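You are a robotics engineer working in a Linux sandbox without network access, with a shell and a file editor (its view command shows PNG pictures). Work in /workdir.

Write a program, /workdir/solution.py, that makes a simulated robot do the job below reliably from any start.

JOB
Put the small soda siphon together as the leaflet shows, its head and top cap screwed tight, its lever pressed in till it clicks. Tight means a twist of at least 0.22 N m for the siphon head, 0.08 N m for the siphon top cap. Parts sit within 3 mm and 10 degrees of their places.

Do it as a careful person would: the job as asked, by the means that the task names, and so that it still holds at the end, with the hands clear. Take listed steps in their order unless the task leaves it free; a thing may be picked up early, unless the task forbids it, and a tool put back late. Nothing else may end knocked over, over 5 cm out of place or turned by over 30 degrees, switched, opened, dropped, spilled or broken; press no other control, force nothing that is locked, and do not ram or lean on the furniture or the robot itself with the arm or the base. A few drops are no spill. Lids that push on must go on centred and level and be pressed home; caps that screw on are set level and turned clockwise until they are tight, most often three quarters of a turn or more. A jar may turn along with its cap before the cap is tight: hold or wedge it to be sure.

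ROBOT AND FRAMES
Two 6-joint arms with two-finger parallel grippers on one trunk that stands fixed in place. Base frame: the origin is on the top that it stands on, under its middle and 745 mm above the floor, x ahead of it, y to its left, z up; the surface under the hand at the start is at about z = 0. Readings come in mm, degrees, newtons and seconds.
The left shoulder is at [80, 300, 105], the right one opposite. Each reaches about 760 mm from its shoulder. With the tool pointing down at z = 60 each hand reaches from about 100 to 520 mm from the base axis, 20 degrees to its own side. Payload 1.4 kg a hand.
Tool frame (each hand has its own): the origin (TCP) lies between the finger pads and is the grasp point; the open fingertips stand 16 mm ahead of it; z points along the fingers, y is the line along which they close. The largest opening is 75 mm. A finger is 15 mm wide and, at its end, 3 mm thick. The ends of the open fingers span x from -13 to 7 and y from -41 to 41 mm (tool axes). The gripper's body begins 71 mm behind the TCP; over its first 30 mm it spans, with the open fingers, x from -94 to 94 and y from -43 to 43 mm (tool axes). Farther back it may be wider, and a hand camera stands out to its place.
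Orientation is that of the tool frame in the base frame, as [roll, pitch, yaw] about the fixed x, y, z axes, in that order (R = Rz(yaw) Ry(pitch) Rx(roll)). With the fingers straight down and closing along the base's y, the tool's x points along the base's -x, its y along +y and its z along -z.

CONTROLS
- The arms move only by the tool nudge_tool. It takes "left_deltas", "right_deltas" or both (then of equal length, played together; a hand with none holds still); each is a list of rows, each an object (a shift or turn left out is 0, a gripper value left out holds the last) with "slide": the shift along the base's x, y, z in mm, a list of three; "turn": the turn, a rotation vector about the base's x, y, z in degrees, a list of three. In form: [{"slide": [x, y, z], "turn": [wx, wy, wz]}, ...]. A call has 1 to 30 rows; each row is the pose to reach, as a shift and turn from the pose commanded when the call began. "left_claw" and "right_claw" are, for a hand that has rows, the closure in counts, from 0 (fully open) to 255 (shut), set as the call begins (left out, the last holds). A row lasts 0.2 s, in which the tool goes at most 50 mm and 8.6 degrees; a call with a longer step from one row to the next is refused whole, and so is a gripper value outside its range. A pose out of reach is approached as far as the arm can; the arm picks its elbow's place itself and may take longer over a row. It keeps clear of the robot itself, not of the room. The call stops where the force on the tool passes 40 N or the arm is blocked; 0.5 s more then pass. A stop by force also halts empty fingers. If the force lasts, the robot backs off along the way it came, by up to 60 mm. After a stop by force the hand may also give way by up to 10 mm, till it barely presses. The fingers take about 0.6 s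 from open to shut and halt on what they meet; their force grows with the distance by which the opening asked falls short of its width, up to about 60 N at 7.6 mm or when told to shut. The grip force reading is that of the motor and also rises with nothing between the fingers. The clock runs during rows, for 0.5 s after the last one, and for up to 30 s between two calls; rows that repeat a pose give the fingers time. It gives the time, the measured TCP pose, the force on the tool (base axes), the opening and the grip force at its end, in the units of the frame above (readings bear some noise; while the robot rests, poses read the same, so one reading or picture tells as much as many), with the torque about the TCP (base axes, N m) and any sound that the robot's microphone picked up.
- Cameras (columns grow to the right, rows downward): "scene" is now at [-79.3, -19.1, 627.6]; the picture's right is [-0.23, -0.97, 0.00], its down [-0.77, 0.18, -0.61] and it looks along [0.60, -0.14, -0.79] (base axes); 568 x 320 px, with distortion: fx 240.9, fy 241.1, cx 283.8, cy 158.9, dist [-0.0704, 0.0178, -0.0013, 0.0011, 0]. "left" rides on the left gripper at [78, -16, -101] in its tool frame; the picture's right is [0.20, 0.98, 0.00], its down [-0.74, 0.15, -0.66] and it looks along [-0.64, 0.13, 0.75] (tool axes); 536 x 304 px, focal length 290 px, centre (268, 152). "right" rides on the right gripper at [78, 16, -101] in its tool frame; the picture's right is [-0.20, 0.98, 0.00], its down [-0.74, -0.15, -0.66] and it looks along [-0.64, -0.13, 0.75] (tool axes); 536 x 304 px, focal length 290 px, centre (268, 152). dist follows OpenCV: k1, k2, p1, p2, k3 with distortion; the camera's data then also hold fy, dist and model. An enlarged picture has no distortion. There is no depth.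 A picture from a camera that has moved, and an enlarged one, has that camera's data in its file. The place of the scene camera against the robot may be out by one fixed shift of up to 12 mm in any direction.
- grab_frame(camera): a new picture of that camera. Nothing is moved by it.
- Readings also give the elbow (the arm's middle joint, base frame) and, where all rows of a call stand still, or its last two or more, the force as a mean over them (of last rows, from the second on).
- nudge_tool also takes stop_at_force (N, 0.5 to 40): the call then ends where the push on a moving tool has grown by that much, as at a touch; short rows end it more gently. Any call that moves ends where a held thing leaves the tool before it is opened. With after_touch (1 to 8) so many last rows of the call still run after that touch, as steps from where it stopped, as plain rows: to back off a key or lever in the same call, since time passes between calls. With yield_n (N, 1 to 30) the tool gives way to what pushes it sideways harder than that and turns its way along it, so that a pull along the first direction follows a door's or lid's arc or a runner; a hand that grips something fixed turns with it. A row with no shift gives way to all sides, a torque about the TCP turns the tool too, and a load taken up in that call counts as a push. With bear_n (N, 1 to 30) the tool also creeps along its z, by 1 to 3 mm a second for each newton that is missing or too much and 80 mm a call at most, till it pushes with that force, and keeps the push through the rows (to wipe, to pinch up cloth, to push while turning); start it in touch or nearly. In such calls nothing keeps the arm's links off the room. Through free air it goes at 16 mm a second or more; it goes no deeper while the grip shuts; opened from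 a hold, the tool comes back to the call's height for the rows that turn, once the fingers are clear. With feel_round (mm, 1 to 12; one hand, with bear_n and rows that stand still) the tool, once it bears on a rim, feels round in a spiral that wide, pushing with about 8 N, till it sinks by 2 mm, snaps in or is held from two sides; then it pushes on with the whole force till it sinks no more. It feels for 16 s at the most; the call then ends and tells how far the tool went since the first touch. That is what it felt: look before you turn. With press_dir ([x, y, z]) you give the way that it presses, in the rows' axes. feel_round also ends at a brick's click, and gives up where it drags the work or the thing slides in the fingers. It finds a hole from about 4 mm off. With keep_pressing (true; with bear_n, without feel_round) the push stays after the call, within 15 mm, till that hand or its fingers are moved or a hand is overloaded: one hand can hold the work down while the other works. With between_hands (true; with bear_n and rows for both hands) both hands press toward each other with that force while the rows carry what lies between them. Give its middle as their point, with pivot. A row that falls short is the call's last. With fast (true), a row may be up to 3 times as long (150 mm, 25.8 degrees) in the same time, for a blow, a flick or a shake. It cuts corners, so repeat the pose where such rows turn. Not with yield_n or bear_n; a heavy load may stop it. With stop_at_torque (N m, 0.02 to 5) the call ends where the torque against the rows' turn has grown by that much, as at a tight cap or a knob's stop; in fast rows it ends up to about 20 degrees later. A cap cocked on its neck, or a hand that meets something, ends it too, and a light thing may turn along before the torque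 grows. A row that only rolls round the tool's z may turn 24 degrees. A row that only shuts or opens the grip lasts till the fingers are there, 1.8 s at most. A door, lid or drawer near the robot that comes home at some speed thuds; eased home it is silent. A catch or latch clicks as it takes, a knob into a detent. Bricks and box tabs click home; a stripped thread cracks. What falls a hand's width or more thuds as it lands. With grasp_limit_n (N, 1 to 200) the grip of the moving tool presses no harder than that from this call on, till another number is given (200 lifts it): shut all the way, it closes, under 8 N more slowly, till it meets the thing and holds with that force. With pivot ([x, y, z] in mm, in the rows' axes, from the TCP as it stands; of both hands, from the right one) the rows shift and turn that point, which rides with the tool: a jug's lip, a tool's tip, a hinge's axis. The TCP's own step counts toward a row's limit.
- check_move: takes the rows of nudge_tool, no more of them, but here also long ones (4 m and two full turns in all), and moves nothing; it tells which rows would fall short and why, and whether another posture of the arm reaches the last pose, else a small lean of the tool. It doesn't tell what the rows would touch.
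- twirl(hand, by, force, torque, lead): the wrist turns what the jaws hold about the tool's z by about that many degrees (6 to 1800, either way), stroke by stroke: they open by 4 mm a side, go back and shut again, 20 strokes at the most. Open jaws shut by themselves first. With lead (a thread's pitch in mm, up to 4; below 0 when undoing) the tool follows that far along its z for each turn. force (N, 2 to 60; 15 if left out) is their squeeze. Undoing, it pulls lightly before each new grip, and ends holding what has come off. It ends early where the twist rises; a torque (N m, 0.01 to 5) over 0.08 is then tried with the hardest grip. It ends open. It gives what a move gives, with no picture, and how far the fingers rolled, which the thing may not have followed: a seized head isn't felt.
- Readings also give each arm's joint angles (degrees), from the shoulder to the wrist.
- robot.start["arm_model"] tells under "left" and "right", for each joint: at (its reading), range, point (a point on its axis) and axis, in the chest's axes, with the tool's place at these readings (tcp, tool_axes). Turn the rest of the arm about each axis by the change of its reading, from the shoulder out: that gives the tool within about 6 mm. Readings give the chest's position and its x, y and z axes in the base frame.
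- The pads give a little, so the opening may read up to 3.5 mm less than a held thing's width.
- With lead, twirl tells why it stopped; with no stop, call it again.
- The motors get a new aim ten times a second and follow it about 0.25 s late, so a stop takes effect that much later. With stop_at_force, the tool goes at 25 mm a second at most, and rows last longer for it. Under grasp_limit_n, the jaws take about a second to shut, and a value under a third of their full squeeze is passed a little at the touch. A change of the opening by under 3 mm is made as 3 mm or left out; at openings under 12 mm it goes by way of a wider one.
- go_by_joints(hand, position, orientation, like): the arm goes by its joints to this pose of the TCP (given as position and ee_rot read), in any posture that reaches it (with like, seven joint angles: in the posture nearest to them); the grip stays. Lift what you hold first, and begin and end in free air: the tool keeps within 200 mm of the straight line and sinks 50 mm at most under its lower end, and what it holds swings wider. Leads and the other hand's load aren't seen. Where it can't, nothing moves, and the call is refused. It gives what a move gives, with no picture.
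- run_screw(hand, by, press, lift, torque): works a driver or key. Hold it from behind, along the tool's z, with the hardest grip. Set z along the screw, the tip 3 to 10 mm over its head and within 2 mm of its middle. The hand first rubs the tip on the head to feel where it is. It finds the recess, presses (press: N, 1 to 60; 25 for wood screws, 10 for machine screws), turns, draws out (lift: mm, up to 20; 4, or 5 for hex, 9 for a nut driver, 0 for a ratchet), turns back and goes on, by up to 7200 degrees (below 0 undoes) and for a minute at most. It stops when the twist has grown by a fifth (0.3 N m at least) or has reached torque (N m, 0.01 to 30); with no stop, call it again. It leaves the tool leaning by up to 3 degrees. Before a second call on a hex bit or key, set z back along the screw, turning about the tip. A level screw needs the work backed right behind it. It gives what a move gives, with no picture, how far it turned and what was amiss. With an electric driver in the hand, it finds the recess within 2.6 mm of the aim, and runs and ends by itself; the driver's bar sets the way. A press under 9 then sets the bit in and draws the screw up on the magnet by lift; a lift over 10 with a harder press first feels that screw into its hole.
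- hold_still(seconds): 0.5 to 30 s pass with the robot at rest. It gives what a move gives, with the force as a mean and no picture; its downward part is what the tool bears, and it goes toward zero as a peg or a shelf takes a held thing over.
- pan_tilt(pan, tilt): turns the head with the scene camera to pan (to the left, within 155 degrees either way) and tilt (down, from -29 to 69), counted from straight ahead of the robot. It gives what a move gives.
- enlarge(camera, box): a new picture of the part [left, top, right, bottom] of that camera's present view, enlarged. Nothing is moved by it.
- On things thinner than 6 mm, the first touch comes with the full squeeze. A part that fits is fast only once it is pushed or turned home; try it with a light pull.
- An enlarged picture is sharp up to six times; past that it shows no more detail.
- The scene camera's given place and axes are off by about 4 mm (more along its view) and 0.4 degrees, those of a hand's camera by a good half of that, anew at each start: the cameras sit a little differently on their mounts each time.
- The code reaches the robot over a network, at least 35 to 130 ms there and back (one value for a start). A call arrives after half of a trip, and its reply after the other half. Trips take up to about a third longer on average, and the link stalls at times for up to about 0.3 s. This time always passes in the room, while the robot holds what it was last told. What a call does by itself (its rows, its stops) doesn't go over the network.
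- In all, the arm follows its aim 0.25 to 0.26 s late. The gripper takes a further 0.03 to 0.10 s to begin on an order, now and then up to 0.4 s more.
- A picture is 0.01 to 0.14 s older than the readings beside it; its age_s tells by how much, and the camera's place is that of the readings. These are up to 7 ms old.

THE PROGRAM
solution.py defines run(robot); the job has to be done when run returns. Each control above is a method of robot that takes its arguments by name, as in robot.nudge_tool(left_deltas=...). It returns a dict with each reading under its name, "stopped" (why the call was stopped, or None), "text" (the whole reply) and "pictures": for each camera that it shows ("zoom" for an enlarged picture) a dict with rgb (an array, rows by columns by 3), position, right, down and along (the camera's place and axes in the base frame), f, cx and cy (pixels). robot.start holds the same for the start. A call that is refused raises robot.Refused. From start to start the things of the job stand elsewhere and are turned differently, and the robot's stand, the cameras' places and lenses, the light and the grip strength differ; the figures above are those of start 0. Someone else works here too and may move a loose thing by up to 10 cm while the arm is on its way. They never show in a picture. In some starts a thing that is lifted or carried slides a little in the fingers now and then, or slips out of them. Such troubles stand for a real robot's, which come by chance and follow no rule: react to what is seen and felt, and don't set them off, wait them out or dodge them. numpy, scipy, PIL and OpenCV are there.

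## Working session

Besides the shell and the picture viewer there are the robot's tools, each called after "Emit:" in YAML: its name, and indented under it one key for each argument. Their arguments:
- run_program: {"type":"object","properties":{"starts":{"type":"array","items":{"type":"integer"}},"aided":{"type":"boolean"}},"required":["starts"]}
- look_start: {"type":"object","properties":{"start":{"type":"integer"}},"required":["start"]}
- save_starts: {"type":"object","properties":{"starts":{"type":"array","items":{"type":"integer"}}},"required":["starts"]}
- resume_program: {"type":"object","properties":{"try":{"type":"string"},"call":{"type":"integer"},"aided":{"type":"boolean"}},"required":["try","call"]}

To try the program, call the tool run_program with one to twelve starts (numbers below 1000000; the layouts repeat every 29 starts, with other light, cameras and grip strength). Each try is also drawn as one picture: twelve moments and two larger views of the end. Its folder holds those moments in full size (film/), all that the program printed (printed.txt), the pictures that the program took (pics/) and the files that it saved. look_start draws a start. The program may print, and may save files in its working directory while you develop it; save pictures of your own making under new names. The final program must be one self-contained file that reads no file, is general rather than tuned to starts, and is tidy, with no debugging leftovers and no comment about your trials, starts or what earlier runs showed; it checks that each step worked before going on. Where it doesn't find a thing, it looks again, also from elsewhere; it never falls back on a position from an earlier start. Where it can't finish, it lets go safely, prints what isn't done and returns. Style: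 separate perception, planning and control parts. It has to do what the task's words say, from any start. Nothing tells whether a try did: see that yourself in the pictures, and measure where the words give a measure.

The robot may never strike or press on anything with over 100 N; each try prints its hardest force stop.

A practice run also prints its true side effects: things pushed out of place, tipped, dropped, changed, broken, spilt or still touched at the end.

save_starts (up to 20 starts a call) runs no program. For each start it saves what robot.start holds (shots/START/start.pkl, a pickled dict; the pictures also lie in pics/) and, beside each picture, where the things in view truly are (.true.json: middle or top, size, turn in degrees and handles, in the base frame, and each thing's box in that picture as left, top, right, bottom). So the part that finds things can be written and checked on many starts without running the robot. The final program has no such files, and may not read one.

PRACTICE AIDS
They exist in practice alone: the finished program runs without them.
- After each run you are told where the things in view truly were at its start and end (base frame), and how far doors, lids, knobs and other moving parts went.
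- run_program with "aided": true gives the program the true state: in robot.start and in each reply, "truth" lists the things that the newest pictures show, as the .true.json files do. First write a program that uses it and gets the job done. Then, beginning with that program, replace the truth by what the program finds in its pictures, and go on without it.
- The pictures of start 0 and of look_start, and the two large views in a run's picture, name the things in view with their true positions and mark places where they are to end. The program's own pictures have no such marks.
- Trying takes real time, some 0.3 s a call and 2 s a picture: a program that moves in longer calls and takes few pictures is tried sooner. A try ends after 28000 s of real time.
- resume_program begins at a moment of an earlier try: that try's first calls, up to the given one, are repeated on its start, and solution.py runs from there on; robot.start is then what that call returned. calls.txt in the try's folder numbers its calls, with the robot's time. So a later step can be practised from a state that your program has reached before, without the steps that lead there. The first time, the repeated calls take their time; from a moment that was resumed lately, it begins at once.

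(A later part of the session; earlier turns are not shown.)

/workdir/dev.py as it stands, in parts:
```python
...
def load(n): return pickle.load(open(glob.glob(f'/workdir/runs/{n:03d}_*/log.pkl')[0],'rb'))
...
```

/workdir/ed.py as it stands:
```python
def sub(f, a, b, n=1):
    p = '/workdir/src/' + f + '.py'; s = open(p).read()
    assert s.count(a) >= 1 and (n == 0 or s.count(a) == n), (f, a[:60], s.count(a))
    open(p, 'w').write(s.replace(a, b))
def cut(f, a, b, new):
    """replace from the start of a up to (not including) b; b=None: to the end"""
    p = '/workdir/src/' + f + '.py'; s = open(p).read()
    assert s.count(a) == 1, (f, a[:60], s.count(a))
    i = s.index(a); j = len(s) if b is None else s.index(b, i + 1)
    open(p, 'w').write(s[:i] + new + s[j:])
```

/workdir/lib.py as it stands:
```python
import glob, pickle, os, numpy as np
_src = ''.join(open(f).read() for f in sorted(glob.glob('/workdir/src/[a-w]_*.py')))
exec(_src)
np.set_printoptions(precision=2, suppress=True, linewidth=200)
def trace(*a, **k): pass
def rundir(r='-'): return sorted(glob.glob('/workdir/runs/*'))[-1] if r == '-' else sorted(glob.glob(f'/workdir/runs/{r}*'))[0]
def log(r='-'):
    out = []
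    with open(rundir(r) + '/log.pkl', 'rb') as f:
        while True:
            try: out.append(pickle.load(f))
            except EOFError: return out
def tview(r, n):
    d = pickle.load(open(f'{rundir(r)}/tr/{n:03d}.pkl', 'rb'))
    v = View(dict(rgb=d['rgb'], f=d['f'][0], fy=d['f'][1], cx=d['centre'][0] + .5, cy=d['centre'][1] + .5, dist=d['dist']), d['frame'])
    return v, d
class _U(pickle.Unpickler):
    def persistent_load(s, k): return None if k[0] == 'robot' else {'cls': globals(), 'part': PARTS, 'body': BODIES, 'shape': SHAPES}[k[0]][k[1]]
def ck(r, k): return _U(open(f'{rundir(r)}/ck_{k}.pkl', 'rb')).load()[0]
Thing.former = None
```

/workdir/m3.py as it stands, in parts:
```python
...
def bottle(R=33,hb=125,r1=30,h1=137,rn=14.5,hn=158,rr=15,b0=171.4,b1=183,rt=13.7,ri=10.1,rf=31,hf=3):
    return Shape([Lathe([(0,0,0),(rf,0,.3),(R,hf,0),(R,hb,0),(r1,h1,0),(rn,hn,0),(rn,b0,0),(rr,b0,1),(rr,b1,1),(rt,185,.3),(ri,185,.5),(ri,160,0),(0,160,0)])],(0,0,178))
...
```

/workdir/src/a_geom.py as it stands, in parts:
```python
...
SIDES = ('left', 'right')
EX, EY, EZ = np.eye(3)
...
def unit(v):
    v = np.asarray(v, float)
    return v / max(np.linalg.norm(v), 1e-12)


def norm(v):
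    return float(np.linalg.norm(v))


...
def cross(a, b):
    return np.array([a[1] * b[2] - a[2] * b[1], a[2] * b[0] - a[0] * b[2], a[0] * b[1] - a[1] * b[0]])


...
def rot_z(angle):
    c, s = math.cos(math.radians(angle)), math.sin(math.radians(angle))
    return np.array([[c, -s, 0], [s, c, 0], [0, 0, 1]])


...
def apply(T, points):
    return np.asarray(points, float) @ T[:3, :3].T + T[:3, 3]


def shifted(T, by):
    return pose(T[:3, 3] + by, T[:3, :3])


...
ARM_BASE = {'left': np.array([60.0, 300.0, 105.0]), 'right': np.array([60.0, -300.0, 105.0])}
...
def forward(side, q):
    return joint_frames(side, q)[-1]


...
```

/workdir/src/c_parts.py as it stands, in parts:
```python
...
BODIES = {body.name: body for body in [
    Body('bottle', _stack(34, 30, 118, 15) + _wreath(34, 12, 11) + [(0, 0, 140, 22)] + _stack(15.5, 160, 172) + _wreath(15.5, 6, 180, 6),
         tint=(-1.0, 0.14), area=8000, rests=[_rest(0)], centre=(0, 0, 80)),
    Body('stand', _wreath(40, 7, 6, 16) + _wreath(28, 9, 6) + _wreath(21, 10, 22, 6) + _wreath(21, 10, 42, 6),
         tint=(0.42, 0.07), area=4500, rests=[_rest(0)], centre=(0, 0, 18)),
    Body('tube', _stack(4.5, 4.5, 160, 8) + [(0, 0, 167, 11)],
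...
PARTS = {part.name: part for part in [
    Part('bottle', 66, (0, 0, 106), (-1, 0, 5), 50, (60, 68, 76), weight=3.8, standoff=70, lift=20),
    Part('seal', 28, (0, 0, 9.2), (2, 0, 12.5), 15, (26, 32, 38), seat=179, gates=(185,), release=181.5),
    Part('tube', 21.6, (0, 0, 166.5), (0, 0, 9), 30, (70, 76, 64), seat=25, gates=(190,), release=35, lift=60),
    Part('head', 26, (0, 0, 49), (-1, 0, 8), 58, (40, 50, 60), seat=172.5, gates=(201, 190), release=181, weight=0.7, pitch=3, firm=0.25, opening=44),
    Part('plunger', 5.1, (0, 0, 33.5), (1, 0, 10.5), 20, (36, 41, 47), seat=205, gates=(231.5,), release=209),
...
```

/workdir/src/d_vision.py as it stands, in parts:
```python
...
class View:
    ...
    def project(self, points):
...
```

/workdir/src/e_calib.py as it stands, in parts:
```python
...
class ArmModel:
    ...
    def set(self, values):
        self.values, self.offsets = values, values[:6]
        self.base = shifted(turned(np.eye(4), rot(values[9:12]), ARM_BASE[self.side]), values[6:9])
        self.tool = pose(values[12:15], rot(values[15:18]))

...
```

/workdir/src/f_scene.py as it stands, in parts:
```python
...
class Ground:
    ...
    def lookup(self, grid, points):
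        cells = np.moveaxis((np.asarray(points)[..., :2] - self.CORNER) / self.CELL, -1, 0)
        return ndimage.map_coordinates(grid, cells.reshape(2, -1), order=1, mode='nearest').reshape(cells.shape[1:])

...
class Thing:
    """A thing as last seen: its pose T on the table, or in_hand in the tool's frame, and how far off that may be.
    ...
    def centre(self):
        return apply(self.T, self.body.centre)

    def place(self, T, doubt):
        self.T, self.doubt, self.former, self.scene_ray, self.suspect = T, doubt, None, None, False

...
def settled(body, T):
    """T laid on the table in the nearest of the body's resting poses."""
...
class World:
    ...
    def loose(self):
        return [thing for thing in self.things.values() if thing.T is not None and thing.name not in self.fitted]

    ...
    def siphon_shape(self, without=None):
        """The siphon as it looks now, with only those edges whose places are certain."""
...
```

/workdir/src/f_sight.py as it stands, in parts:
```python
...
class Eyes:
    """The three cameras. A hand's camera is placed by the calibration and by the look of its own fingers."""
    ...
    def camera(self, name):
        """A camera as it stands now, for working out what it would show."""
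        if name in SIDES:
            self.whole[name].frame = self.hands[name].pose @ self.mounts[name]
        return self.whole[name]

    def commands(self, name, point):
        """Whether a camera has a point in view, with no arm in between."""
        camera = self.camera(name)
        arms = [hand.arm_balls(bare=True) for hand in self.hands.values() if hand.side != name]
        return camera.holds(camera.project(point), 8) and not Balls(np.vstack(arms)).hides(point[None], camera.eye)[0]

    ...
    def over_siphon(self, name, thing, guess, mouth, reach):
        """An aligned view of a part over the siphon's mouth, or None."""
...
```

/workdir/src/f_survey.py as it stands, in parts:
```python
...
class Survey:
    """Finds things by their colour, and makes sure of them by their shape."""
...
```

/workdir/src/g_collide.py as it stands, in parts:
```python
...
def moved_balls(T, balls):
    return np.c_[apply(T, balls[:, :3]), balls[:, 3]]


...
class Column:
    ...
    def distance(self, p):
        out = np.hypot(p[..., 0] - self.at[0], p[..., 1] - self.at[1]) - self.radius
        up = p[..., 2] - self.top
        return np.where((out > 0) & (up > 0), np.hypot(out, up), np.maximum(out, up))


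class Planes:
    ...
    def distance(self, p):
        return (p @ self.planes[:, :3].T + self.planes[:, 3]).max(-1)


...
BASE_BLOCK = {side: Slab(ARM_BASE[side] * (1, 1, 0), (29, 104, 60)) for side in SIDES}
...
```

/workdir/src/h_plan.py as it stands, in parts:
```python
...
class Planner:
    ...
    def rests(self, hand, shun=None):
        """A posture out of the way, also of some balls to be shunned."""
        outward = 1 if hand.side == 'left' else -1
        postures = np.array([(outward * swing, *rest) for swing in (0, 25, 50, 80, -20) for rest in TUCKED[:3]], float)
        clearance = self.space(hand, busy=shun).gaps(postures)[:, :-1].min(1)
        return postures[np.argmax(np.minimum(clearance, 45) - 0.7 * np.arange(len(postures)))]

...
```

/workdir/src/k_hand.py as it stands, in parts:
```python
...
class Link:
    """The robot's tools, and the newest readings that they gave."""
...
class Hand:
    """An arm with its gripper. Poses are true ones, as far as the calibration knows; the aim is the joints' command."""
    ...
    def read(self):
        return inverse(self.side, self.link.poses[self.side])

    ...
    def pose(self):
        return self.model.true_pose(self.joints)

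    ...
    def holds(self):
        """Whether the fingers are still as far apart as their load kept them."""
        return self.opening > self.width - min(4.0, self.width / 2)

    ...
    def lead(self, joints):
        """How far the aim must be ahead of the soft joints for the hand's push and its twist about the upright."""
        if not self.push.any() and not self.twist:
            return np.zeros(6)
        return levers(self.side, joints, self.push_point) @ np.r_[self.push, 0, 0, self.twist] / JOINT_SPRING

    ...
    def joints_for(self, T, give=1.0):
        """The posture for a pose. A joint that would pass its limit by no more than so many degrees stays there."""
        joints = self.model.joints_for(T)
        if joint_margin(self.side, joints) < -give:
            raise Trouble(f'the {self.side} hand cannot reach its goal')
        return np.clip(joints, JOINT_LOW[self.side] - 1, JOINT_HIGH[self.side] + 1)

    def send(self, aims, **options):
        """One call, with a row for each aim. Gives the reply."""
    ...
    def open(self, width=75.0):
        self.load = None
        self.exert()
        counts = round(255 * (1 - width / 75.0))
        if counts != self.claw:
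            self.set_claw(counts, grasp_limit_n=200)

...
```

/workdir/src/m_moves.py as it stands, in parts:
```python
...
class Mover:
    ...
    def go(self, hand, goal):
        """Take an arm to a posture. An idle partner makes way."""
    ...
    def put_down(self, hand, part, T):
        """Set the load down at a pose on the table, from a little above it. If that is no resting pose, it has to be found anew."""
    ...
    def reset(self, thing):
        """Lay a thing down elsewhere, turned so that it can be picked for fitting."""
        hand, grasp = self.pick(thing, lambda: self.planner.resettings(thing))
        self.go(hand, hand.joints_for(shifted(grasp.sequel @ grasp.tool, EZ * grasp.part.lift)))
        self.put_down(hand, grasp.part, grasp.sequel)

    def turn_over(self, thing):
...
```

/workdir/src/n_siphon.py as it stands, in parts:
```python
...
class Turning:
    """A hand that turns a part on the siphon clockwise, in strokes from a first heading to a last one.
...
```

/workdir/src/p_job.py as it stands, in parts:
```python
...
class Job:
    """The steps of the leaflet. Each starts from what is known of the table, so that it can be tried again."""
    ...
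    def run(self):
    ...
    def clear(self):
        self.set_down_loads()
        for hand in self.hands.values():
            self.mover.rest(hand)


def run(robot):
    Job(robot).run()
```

View /workdir/tmp/a.png

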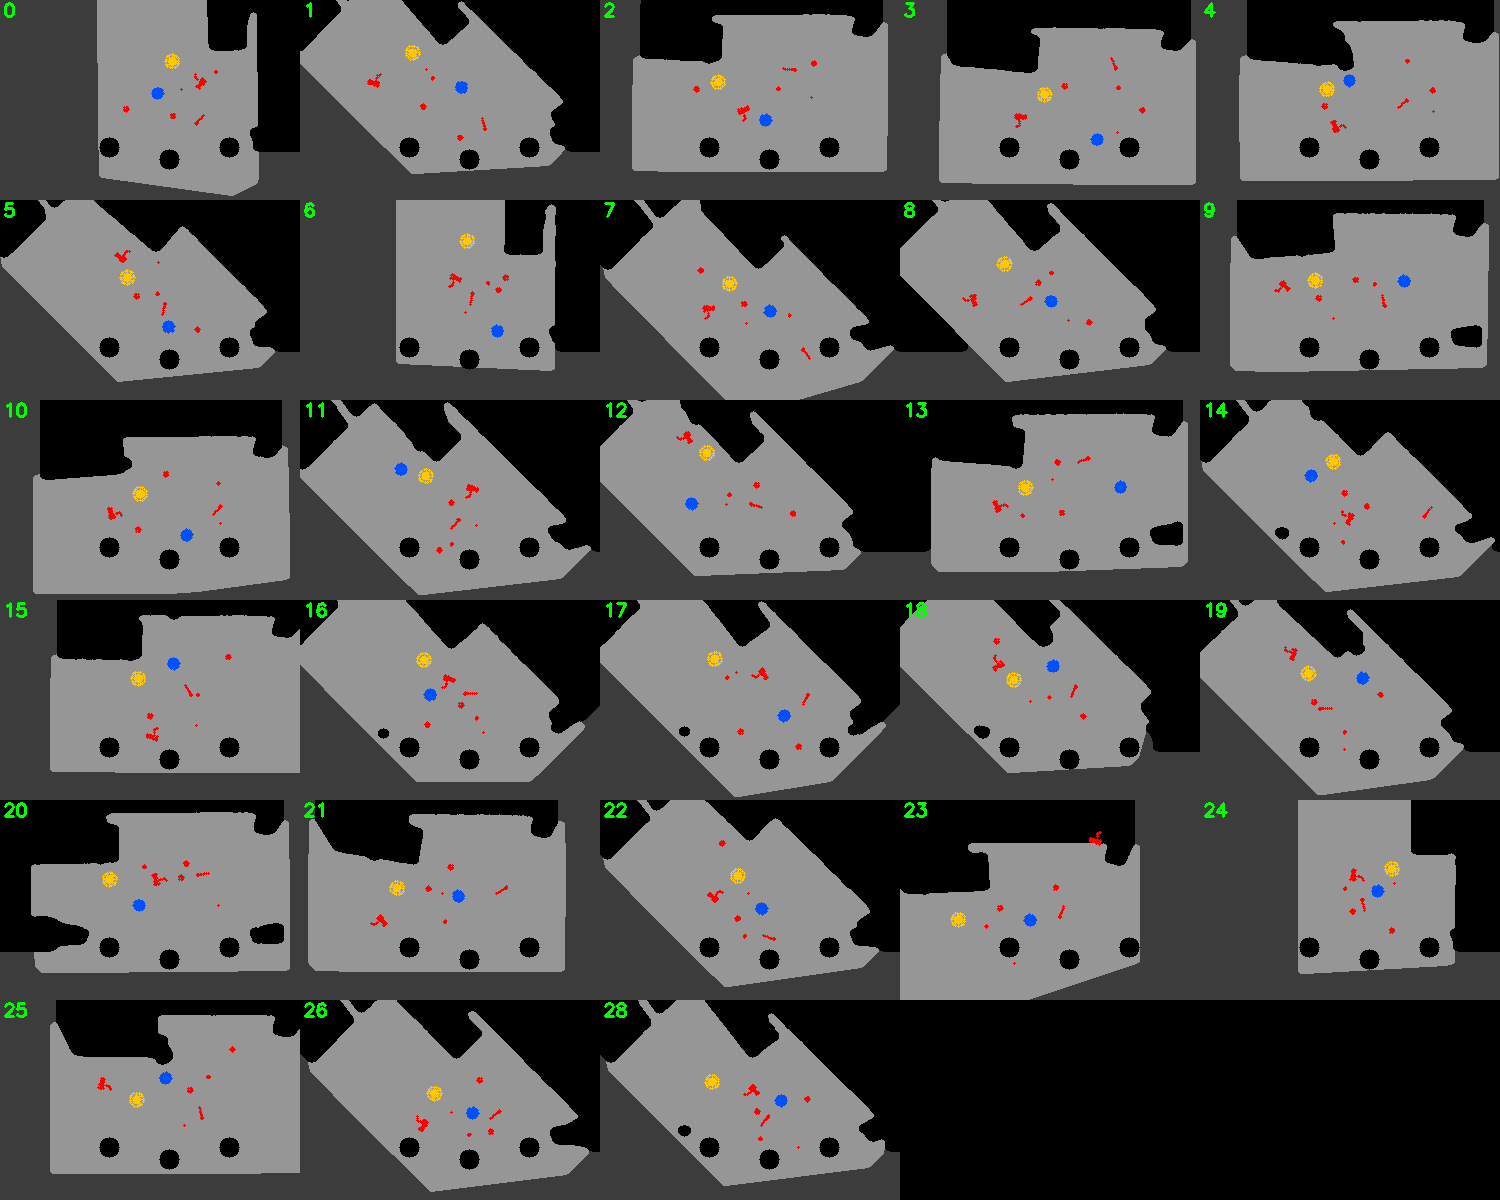

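```bash
cd /workdir && cat > dry.py <<'EOF'
"""kinematic dry run on made-up layouts: python3 dry.py first last [v]"""
import os; os.environ['OMP_NUM_THREADS']='1'; os.environ['OPENBLAS_NUM_THREADS']='1'
import sys, time, builtins, traceback
exec(open('/workdir/lib.py').read())
LAY=pickle.load(open('/workdir/tmp/layouts.pkl','rb')); OUT=[]; VERB=len(sys.argv)>3
def print(*a,**k):
    OUT.append(' '.join(map(str,a)))
    if VERB and not OUT[-1].startswith(('  hover','  foot','stroke')): builtins.print(OUT[-1][:200])
def state(*a): pass
def checkpoint(job,title): print('=====',title)
def _send(self,aims,**o):
    self.aim=aims[-1]; self.link.poses[self.side]=forward(self.side,self.aim-self.lead(self.aim)); self.play=0
    if self.push[2]<-14: self.link.heard.append('snap')
    c=o.get(self.side+'_claw')
    if c is not None and c<255: self.link.readings[self.side+'_grip_width']=75*(1-c/255)
    self.link.calls+=1
    return {'stopped':None}
Hand.send=_send
def _close(self,force):
    l=sys._getframe(1).f_locals; part=l.get('part') or PARTS['bottle']
    self.claw=255; self.link.readings[self.side+'_grip_width']=part.width-1; return self.opening
Hand.close=_close
Link.call=lambda self,tool,**a: {'stopped':None}
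def _sight(self,hand,thing,reach=None):
    cam=self.camera(hand.side); p=apply(thing.T,(self.world.siphon_shape() if thing is self.world.bottle else thing.shape).middle)
    if not cam.holds(cam.project(p),-20): print('NOT IN VIEW',thing.name); return False
    thing.place(thing.T,1.0); thing.dim=thing.tumbled=False; return True
Eyes.sight=_sight; Eyes.inspect=lambda self,hand,reach=5: True
def _aligned(self,name,siphon,points,margin,covers=()):
    if not self.commands(name,apply(self.world.bottle.T,siphon.middle-4*EZ)): return None
    v=copy.copy(self.camera(name)); v.covers=[]; return v
Eyes.aligned=_aligned
def _compare(self,thing,views,guess,gate,reach):
    e=[]
    for v in filter(None,views):
        s=unit(guess[:3,3]-v.eye)
        if any(norm(cross(s,t))>0.5 for t in e): return guess
        e.append(s)
Eyes.compare=_compare
def _spout(self,cameras):
    if not any(self.commands(n,self.world.bottle.T[:3,3]+215*EZ) for n in cameras): return False
    b=self.world.bottle
    if 'plunger' not in self.world.fitted: b.T=pose(b.T[:3,3],rot_z(RNG.uniform(0,360)))
    b.oriented=True; return True
Eyes.find_spout=_spout
def _seated(self,thing,cameras,guess):
    for n in cameras:
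        if self.over_siphon(n,thing,guess,min(thing.part.gates[-1],guess[2,3]+10) if thing.name!='tube' else 190,14) is not None: return guess
Eyes.seated=_seated
Turning.twist=property(lambda s: 1.0 if s.height<s.part.seat+0.3 else 0.0)
Survey.vanished=lambda s: []
_lose=Thing.lose
def lose(self):
    if self.T is not None: self.truth=self.T
    _lose(self)
Thing.lose=lose
def _find(self,camera,things,closely=False):
    for t in things: t.place(t.truth if t.name=='tube' and t.truth[2,2]>0.98 else settled(t.body,t.truth),8.0); t.dim=t.tumbled
    return []
Survey.find=_find
for _n in ('drag','reset','turn_over','carry_bottle','lay_down'):
    def _w(f,_n=_n):
        def g(self,*a): print('ACT',_n,getattr(a[0],'name','')); return f(self,*a)
        return g
    setattr(Mover,_n,_w(getattr(Mover,_n)))
def scatter(seed):
    global RNG
    RNG=rng=np.random.default_rng(seed); keys=sorted(LAY); key=keys[seed%len(keys)]
    m=ck(LAY[key],1); w=m.world; m.link.calls=0
    if key==23: w.things['head'].T=shifted(w.things['head'].T,(np.array([-39,611,0])-w.things['head'].centre)*(1,1,0))
    P=np.array([t.centre[:2] for t in w.loose()]); placed=[]
    names=['stand','bottle','head','lever','cap','seal','plunger','spring']
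    for n in names:
        t=w.things[n]
        for k in range(5000):
            p=t.centre[:2]+rng.normal(0,45,2) if n=='stand' else (t.centre[:2] if rng.random()<0.5 else P[rng.integers(len(P))])+rng.normal(0,75,2)
            T=pose(rotation=rot_z(rng.uniform(0,360)))@t.body.usual[rng.integers(len(t.body.usual))]; T=shifted(T,(np.append(p,0)-apply(T,t.body.centre))*(1,1,0))
            b=moved_balls(T,t.body.balls); c=b[:,:3]*(1,1,0)
            if (np.minimum(w.ground.lookup(w.ground.room,c)+0,w.ground.lookup(w.ground.inset,c))-b[:,3]).min()<(15 if n in('stand','bottle') else 40): continue
            if min(norm(p-a[:2]) for a in ARM_BASE.values())>(610 if n!='bottle' else 560): continue
            fixed=min((BASE_BLOCK[s].distance(c+(0,0,10))-b[:,3]).min() for s in SIDES)
            if fixed<25 or (np.hypot(c[:,0],c[:,1])-b[:,3]).min()<48+40 or (p[0]<20 and key!=23): continue
            if any((np.linalg.norm(b[:,None,:2]-o[None,:,:2],axis=2)-b[:,None,3]-o[None,:,3]).min()<23 for o in placed): continue
            break
        t.place(T,6.0); t.dim=False; t.landmark=None; placed.append(b)
    w.things['tube'].place(w.things['stand'].T@BODIES['tube'].usual[0],6.0); w.things['tube'].dim=False
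    for h in m.hands.values():
        h.attempts=0; q=m.planner.rests(h); h.send([q])
    return m,key
def job_of(m):
    real=Mover; globals()['Mover']=lambda r: m; job=Job(None); globals()['Mover']=real; job.steps=job.steps[1:]; return job
if __name__=='__main__':
  for seed in range(int(sys.argv[1]),int(sys.argv[2])+1):
    OUT.clear(); t0=time.process_time(); m,key=scatter(seed)
    if VERB: builtins.print({t.name:t.centre[:2].round() for t in m.world.loose()})
    job_of(m).run()
    tr=collections.Counter(l[9:60] for l in OUT if l.startswith('Trouble')); acts=[l[4:] for l in OUT if l.startswith('ACT') and 'carry' not in l]
    builtins.print(seed,key,'ok' if 'put together' in OUT[-1] else 'FAIL '+OUT[-1][:45],f'{time.process_time()-t0:.0f}s',acts,dict(tr),'EXC' if any('Traceback' in l for l in OUT) else '',flush=True)
EOF
timeout 500 python3 dry.py 0 0 v | tail -40
```

```text
{'bottle': array([292.,  88.]), 'stand': array([499., -18.]), 'tube': array([499., -18.]), 'head': array([127., -71.]), 'cap': array([320., -42.]), 'lever': array([411.,  51.]), 'seal': array([242., 259.]), 'plunger': array([375., -82.]), 'spring': array([ 575., -132.])}
===== stand the bottle between the arms
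site [292.49  87.54   0.  ] [292.49  87.54   0.  ]
===== put the seal in place
approach seal left 41 merit 44 lean 26 [-20.8  -23.89 147.71  41.18 -20.23 -48.47]
  gone []
seated seal (array([0., 0., 0.]), array([0., 0.]))
===== put the tube in place
approach tube right 45 merit 46 lean 70 [ 34.17   6.66 110.09  -9.56   3.47   2.91]
  gone []
seated tube (array([0., 0., 0.]), array([0., 0.]))
===== put the head in place
approach head right 38 merit 43 lean 72 [ 36.38  -6.92 145.96  41.16 -31.57  85.74]
  gone []
seated head (array([0., 0., 0.]), array([0., 0.]))
===== screw the head tight
screwed [292.49  87.54 172.55] 86.17299947746278
===== put the plunger in place
approach plunger left 50 merit 45 lean 36 [-52.35  30.97  88.61  28.49 -12.75 -19.31]
  gone []
seated plunger (array([0., 0., 0.]), array([0., 0.]))
===== put the lever in place
lever merits [-99. -99. -99. -99. -99. -99. -99. -99. -99. -99. -99. -99. -99. -99. -99. -99. -99. -99. -99.  26.  28.  28.  27.  25. -99. -99.  18.  33.  36.  37.  38.  38.  38.  37.  35.  20.]
approach lever left 2 merit 38 lean 36 [-43.57  39.2   78.09  63.98 -35.99 -88.79]
  gone []
seated lever (array([0., 0., 0.]), array([0., 0.]))
===== put the spring in place
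approach spring right 12 merit 37 lean 41 [21.56 34.88 87.94 15.4  13.58 17.67]
  gone []
seated spring (array([0., 0., 0.]), array([0., 0.]))
===== put the cap in place
approach cap left 51 merit 45 lean 38 [-57.95  21.15 107.    24.17 -24.64 -37.19]
  gone []
seated cap (array([0., 0., 0.]), array([0., 0.]))
===== screw the cap tight
screwed [292.49  87.54 224.04] -142.84082300553806
===== take the hands clear
The siphon is put together.
0 0 ok 18s [] {} 
```

```bash
cd /workdir && (timeout 560 python3 dry.py 1 200 > tmp/d1.txt 2>&1 &) ; timeout 560 python3 dry.py 201 400 > tmp/d2.txt 2>&1; cat tmp/d1.txt tmp/d2.txt | grep -v "\[\] {} $" | cut -c1-260; cat tmp/d1.txt tmp/d2.txt | wc -l
```

```text
5 5 ok 53s ['reset head'] {} 
7 7 ok 32s ['lay_down '] {'the head cannot be seen over the siphon': 2, 'the head cannot be fitted as it is held': 1} 
12 12 ok 33s ['reset head'] {} 
13 13 ok 40s ['reset lever'] {} 
15 15 ok 84s ['reset seal', 'lay_down ', 'reset head'] {'the left hand cannot reach its goal': 1, 'the seal cannot be fitted as it is held': 1} 
18 18 ok 25s ['reset seal'] {'the left hand cannot reach its goal': 1} 
19 19 ok 49s ['reset head'] {} 
201 5 ok 32s ['reset head'] {} 
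204 8 ok 30s ['reset lever'] {} 
206 10 ok 74s ['reset seal', 'turn_over lever', 'lay_down '] {} 
207 11 ok 50s ['reset lever'] {} 
208 12 ok 58s ['reset lever'] {} 
214 18 ok 59s ['reset head'] {} 
215 19 ok 56s ['reset plunger'] {} 
34
```

```bash
cd /workdir && (nohup python3 dry.py 220 400 > tmp/d2.txt 2>&1 &) ; sed -i 's/^def state(\*a): pass/def state(*a): pass\n_ti=Trouble.__init__\ndef _init(s,*a):\n    _ti(s,*a)\n    if VERB: builtins.print("   AT", [(f.name,f.lineno) for f in traceback.extract_stack()[2:-1]])\nTrouble.__init__=_init/' dry.py; python3 dry.py 18 18 v | head -20; python3 dry.py 7 7 v | head -30
```

```text
{'bottle': array([503., 130.]), 'stand': array([381., 230.]), 'tube': array([381., 230.]), 'head': array([197.,  15.]), 'cap': array([300., 214.]), 'lever': array([593., 396.]), 'seal': array([646., 317.]), 'plunger': array([291., 167.]), 'spring': array([227., 103.])}
===== stand the bottle between the arms
site [360.   0.   0.] [503.12 130.47   0.  ]
ACT carry_bottle 
approach bottle left 6 merit 43 lean 60 [-31.76  15.73 107.06   8.53 -39.79 -29.38]
===== put the seal in place
ACT reset seal
approach seal left 19 merit 89 lean 48 [ 9.63 54.88 55.93 37.31 36.79 41.71]
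   AT [('fit', 3095), ('put_in', 3105), ('fetch', 3144), ('make_handy', 3162), ('g', 68), ('reset', 2598), ('put_down', 2572), ('reach', 2336), ('joints_for', 2273)]
Trouble: the left hand cannot reach its goal
  gone []
  gone []
seated seal (array([0., 0., 0.]), array([-0.,  0.]))
===== put the tube in place
approach tube left 37 merit 46 lean 70 [-10.6  -35.62 142.66   3.98   3.46   0.21]
  gone []
seated tube (array([0., 0., 0.]), array([-0.,  0.]))
===== put the head in place
approach head right 24 merit 41 lean 104 [ 61.68  17.52 104.41  49.23   8.68  51.95]
  gone []
{'bottle': array([210., -75.]), 'stand': array([381., 215.]), 'tube': array([381., 215.]), 'head': array([184., 309.]), 'cap': array([399., 496.]), 'lever': array([286., 231.]), 'seal': array([453., 390.]), 'plunger': array([275., 179.]), 'spring': array([245., 139.])}
===== stand the bottle between the arms
site [300.   0.   0.] [209.82 -75.31   0.  ]
ACT carry_bottle 
approach bottle left 6 merit 44 lean 60 [-65.38  -7.71 134.24  -7.77   8.14   5.18]
===== put the seal in place
approach seal left 45 merit 46 lean 26 [ 12.14  16.79 109.73  25.97  -2.13  -1.55]
  gone []
seated seal (array([0., 0., 0.]), array([0., 0.]))
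===== put the tube in place
approach tube left 38 merit 46 lean 70 [-15.85 -36.98 142.7    2.93  -1.35   0.76]
  gone []
seated tube (array([0., 0., 0.]), array([0., 0.]))
===== put the head in place
approach head left 1 merit -38 lean -72 [-29.73 -31.35 150.01  63.22 -26.73 -45.51]
  gone []
   AT [('fit', 3095), ('put_in', 3120), ('insert', 2768)]
Trouble: the head cannot be seen over the siphon
  gone []
seated tube (array([0., 0., 0.]), array([0., 0.]))
===== put the head in place
  gone []
   AT [('fit', 3095), ('put_in', 3120), ('insert', 2768)]
Trouble: the head cannot be seen over the siphon
  gone []
seated tube (array([0., 0., 0.]), array([0., 0.]))
===== put the head in place
  gone []
ACT lay_down 
   AT [('fit', 3095), ('put_in', 3113)]
```

```bash
cd /workdir && cat > e1.py <<'EOF'
from ed import *
sub('m_moves', """        self.go(hand, hand.joints_for(shifted(grasp.sequel @ grasp.tool, EZ * grasp.part.lift)))
        self.put_down(hand, grasp.part, grasp.sequel)
""", """        tool = grasp.sequel @ grasp.tool
        self.go(hand, hand.joints_for(shifted(tool, EZ * grasp.part.lift)))
        self.put_down(hand, grasp.part, settled(thing.body, tool @ thing.in_hand))
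""")
EOF
python3 e1.py; (nohup python3 dry.py 20 200 > tmp/d1.txt 2>&1 &) ; sleep 570; cat tmp/d1.txt tmp/d2.txt | wc -l
```

```text
39
```

```bash
sleep 575
```

```text
(no output)
```

```bash
sleep 575
```

```text
(no output)
```

```bash
sleep 570; cd /workdir; cat tmp/d1.txt tmp/d2.txt | grep -v "{} $" | cut -c1-300; cat tmp/d1.txt tmp/d2.txt | wc -l
```

```text
28 0 ok 86s ['reset seal', 'drag head', 'reset head'] {"'Thing' object has no attribute 'truth'": 1} EXC
51 23 ok 26s [] {'the head cannot be seen over the siphon': 1} 
286 6 ok 55s [] {'the head cannot be seen over the siphon': 1} 
146
```

```bash
cd /workdir && pkill -f dry.py; rm -rf bak/src_083 && cp -r src bak/src_083; cat > wrap.py <<'EOF'
import glob, ast, io, tokenize, textwrap, re
W=120
def toks(src): return list(tokenize.generate_tokens(io.StringIO(src).readline))
def once(src):
    lines=src.split('\n'); T=toks(src); stack=[]; cands={}; prev=None; strings=set()
    for k,t in enumerate(T):
        if t.type==tokenize.STRING and t.string.startswith('"""'): strings|=set(range(t.start[0],t.end[0]+1))
        if stack and prev is not None and prev.end[0]==t.start[0] and t.type not in (tokenize.NL,tokenize.COMMENT):
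            kind=None
            if t.string=='for': kind=0
            elif t.string in('if','else'): kind=1.5 if t.string=='if' else 3
            elif t.string in('and','or'): kind=1 if t.string=='or' else 1.5
            elif prev.string==',' and t.string not in ')]}': kind=1
            elif t.string in('+','-') and prev.end[1]<t.start[1] and T[k+1].start[1]>t.end[1]: kind=3
            elif t.string=='in' : kind=6
            if kind is not None and not (prev.string==',' and stack[-1][2] in ('for','lambda')): cands.setdefault(t.start[0],[]).append((t.start[1],len(stack),stack[-1][1],kind))
        if t.type==tokenize.OP and t.string in '([{': stack.append([t.start[0],t.end[1],None])
        elif t.type==tokenize.OP and t.string in ')]}': stack.pop()
        elif stack and t.string in('for','lambda'): stack[-1][2]=t.string
        elif stack and t.string in('in',':'): stack[-1][2]=None
        prev=t
    for i,l in enumerate(lines):
        if len(l)>W and not l.endswith('# dev') and i+1 not in strings:
            best=None
            for col,depth,ind,kind in cands.get(i+1,[]):
                a,b=len(l[:col].rstrip()),ind+len(l)-col
                if a>W or col-ind<8: continue
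                cost=depth*5+kind+(12+(b-W)/4 if b>W else 0)+max(0,ind-60)/8-(a/60)
                if best is None or cost<best[0]: best=cost,col,ind,depth
            if best and best[3]<=1 and best[0]<11 and best[2]<62:
                lines[i:i+1]=[l[:best[1]].rstrip(),' '*best[2]+l[best[1]:]]
                return '\n'.join(lines)
    return src
for f in sorted(glob.glob('src/[a-w]_*.py')):
    s0=s=open(f).read()
    while True:
        n=once(s)
        if n==s: break
        s=n
    assert ast.dump(ast.parse(s))==ast.dump(ast.parse(s0))
    open(f,'w').write(s)
EOF
python3 wrap.py; diff -r bak/src_083 src | grep "^>" | cut -c3- | head -170
```

```text
    return pose(reply[side + '_position'],
                Rotation.from_euler('xyz', reply[side + '_ee_rot'], degrees=True).as_matrix())
        return np.stack([self.radius * np.cos(angle), self.radius * np.sin(angle), np.interp(turns, *self.course.T)],
                        -1)
        faces += [np.array([self.first[i], self.first[(i + 1) % n], self.second[(i + 1) % n], self.second[i]])
                  for i in range(n)]
            profile = profile + cv2.remap(picture, grid.astype(np.float32), None, cv2.INTER_LINEAR,
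                                          borderMode=cv2.BORDER_REPLICATE) / 3
        tone = cv2.resize(view.tone(0.8 if shrink < 2 else 1.2), None, fx=1 / shrink, fy=1 / shrink,
                          interpolation=cv2.INTER_AREA)
    maps = [cv2.copyMakeBorder(m, n + 1, n + 1, n + 1, n + 1, cv2.BORDER_CONSTANT, value=0.15)
            for m in direction_maps(view, shrink)]
    starts = [(score, T, guess) for guess in guesses
              for score, T in slide_search(views[0], shape, guess, reach, shrink, covers)]
            away = [self.models[side].values - ArmModel.MEAN
                    for side in SIDES] + [m['place'] - m['first'] for m in self.landmarks]
        poses = [(thing, thing.former if thing.T is None else thing.T)
                 for thing in self.things.values() if thing.name not in ignore]
        members = [(SHAPES['hub' if name == 'head' and not self.bottle.oriented else name], T)
                   for name, T in shown.items()]
                box = [round(float(v), 1)
                       for v in np.clip(np.r_[middle - half, middle + half], 0, np.tile(camera.size, 2))]
        view.covers = [(finger_shape(hand.opening), hand.pose)
                       for hand in sorted(self.hands.values(), key=lambda hand: hand.side != name)
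                thing.T = shifted(thing.T,
                                  np.append(self.calibration.landmarks[thing.landmark]['place'] - middle[:2], 0))
                thing.T, thing.doubt = shifted(thing.T,
                                               eye + ray * (middle[2] - eye[2]) / ray[2] - middle), self.scene_doubt
        K = stiffness(reach, 0.1 if thing.name == 'tube' and thing.standing else 4, 1 if thing is self.world.bottle
                      else 20, rise=reach if steady or sight[2] > -0.5 else 0.1 + slack / 8)
        view = self.picture(hand.side, corners_of(balls[np.linalg.norm(balls[:, :3] - hand.pose[:3, 3], axis=1) < 75]),
                            reach + 2)
        guesses = [turned(hand.pose @ thing.in_hand, rot(across * turn), hand.pose[:3, 3])
                   for turn in ((0, -6, 6) if reach < 8 else range(-36, 37, 6))]
            near, far = (locate([view], shape, [guess], span, stiffness(span, 2, 2, sight, rise=1.5))
                         for span in (reach, 12.0))
                    move = np.linalg.solve(weight + first_weight + np.diag([reach ** -2, reach ** -2, 1.5 ** -2]),
                                           pull + first_pull)
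                    fit = refine([first, view], shape, shifted(guess, move), K=stiffness(1.5, 1.0, 3.0),
                                 reaches=(5, 3, 2, 1.5))
                fit = locate([view], shape, [guess @ pose(rotation=rot_z(turn)) for turn in turns], 6.0,
                             stiffness(0.5, 1.5, 10, rise=6))
        view = self.eyes.picture(camera, np.vstack([corners_of(moved_balls(T, balls)) for T in [*usual, *unusual]]),
                                 reach)
            pixels = [pixel for pixel in pixels
                      if norm(view.on_level(pixel, thing.centre[2]) - thing.centre) < 45 + body.radius]
        finger += [(-47, 9, -38, 10), (-26, 9, -36, 11), (-3, 9, -36, 10), (-30, 5, -21, 7), (-15, 5, -20, 7),
                   (0, 5, -20, 7)]
        finger += [(-17, 3, -6, 5), (-7, 3, -6, 5), (2, 3, -6, 5), (-10, 2, 4, 4), (3, 2, 4, 4), (-4, 1.5, 13, 2.5),
                   (4.5, 1.5, 13, 2.5)]
        own = [self_clearance(side, apply(inv(self.model.base), centres), radii) - 3,
               self_clearance(side, as_read, radii) - 8]
TUCKED = np.array([FOLDED[1:], (-25, 90, 55, 0, 0), (-30, 75, 50, 0, 0), (-30, 110, 84, 0, 0), (-10, 50, -10, 0, 0)],
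                  float)
            sample = np.clip(np.r_[centre[0], TUCKED[rng.integers(len(TUCKED))]]
                             + rng.normal(size=6) * (20, 8, 8, 12, 12, 12), low, high)
        found += [Grasp(way, grasp_pose(way, spin, lean), lean, dislike + more) for spin, more in spins
                  for lean, dislike in leans]
    gaps = np.split(space.gaps(np.vstack([joints for _, joints in kept])),
                    np.cumsum([len(joints) for _, joints in kept]))
        obstacles = [(TABLE, 0), (world.ground, 8), (BASE_COLUMN[other(hand.side)], 5),
                     (BASE_BLOCK[other(hand.side)], 23)]
        choices = [((spin, tool), [tool, shifted(tool, EZ * (part.gates[0] - part.release + 14)), backed(tool, 35)])
                   for spin, tool in tools]
        return any(self.matings(hand, part, inv(grasp_pose(part, 0, lean))) for hand in self.hands.values()
                   for lean in part.leans)
            choices = [(grasp, [T, backed(T, 25), backed(T, part.standoff), shifted(T, EZ * part.lift)])
                       for grasp, T in tools]
        choices = [(T, [T @ grasp.tool, backed(T @ grasp.tool, part.standoff), shifted(T @ grasp.tool, EZ * part.lift)])
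                   for T in poses]
                          in in_reach(self.space(hand, part.opening, (part.name,)), choices) if gaps[0] > -1.5
                          and gaps[1:].min() > 5)
            grips, point = Planner(world, self.hands).grips(world.things[thing.name],
                                                            fitting=False), thing.centre + move
            room = min(self.room_at(thing, point[None])[0],
                       90) - max(380, min(norm(point - base) for base in ARM_BASE.values())) / 2
                          for grasp, _, margin, gaps in in_reach(self.space(hand, 3.0, (thing.name,)), choices)
                          if gaps[1:].min() > -2]
                found += [Option(grip.merit + way.merit / 2 + after.merit, grip.hand, grip.plan._replace(sequel=T))
                          for grip, way in ways]
        for merit, hand, grasp in [grip for grip in self.grips(bottle) if grip.plan.part is bottle.part
                                   or not self.world.fitted][:24]:
                if any(np.all(gaps > needed)
                       for *_, gaps in in_reach(space, [(None, [T @ grasp.tool for T in route])])):
            holds = [pose(self.site + 104 * EZ - R @ (0, 0, 9), R)
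                     for R in (hand_rotation(yaw, 85) for yaw in range(-180, 180, 10))]
            for hold, joints, margin, gaps in in_reach(self.space(holder, 75, ('bottle', part.name)),
                                                       [(T, [T, backed(T, 28), backed(T, 60)]) for T in holds]):
            return np.interp(np.cumsum(rates) / rates.sum() * total[-1], total + 1e-9 * np.arange(len(total)),
                             np.arange(len(total)))
        ends = np.minimum(np.searchsorted(np.cumsum(costs), costs.sum() * np.arange(1, calls + 1) / calls) + 1,
                          len(costs))
            stopped = self.send(np.stack([np.interp(at, np.arange(len(path)), q) for q in path.T], 1),
                                **options)['stopped']
            for lookout in self.planner.lookouts(hand, point, (25, 35, 45), (190, 220), 12, busy,
                                                 blind)[:1] if hand.idle else ():
        poses = (self.eyes.seated(thing, cameras[:2], guess)
                 for cameras in self.round_siphon(max(guess[2, 3], 170) - 5))
            options = best_first(option._replace(merit=option.merit - wariness(earlier, option.hand, standoff(option)))
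                                 for option in choose())
            self.rest(self.partner(hand),
                      hand.arm_balls(np.array([hand.joints_for(T @ grasp.tool) for T in grasp.sequel])))
        self.cameras = (self.watcher.side,
                        'scene') if steep or self.part.name == 'tube' else (hand.side, self.watcher.side, 'scene')
        path = [hand.joints_for(self.tool(z))
                for z in np.linspace(self.height, height, 2 + int(abs(height - self.height) / 4))]
            self.lag += (0.25 if settled else 0.6) * np.clip(self.hand.joints_for(self.tool(height)) - self.hand.joints,
                                                             -1.0, 1.0)
        self.steps = [Step('look at the table', self.prepare),
                      Step('stand the bottle between the arms', self.site_bottle)]
        print('Not done: ' + '; '.join(step.title for step in self.steps)
              if self.steps else 'The siphon is put together.')
        return [thing for thing in self.world.things.values() if thing.T is None and thing.name not in self.world.fitted
                and thing not in held]
            for lookout in self.planner.lookouts(hand, point, (10, 25, 40), (270, 330), 25 if looks else least,
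                                                 blind=blind)[:1]:
        postures = [(hand.side, joints) for hand in self.hands.values() if hand.load is None
                    for joints in self.planner.vantages(hand)]
        matings = self.planner.matings(hand, thing.part, thing.in_hand,
                                       [self.mover.find_slot()] if thing.name == 'lever' else None)
        matings = best_first(option._replace(merit=option.merit - wariness(self.mover.tried, hand, option.plan[1]))
                             for option in matings)
        if max(direct - 10,
               top_merit(self.planner.grips(thing, fitting=False)) - doubt) < -12 and self.planner.drags(thing):
        yaws, hand = max(((self.planner.sweeps(hand, head)[0], hand) for hand in self.hands.values()),
                         key=lambda way: len(way[0]))
```

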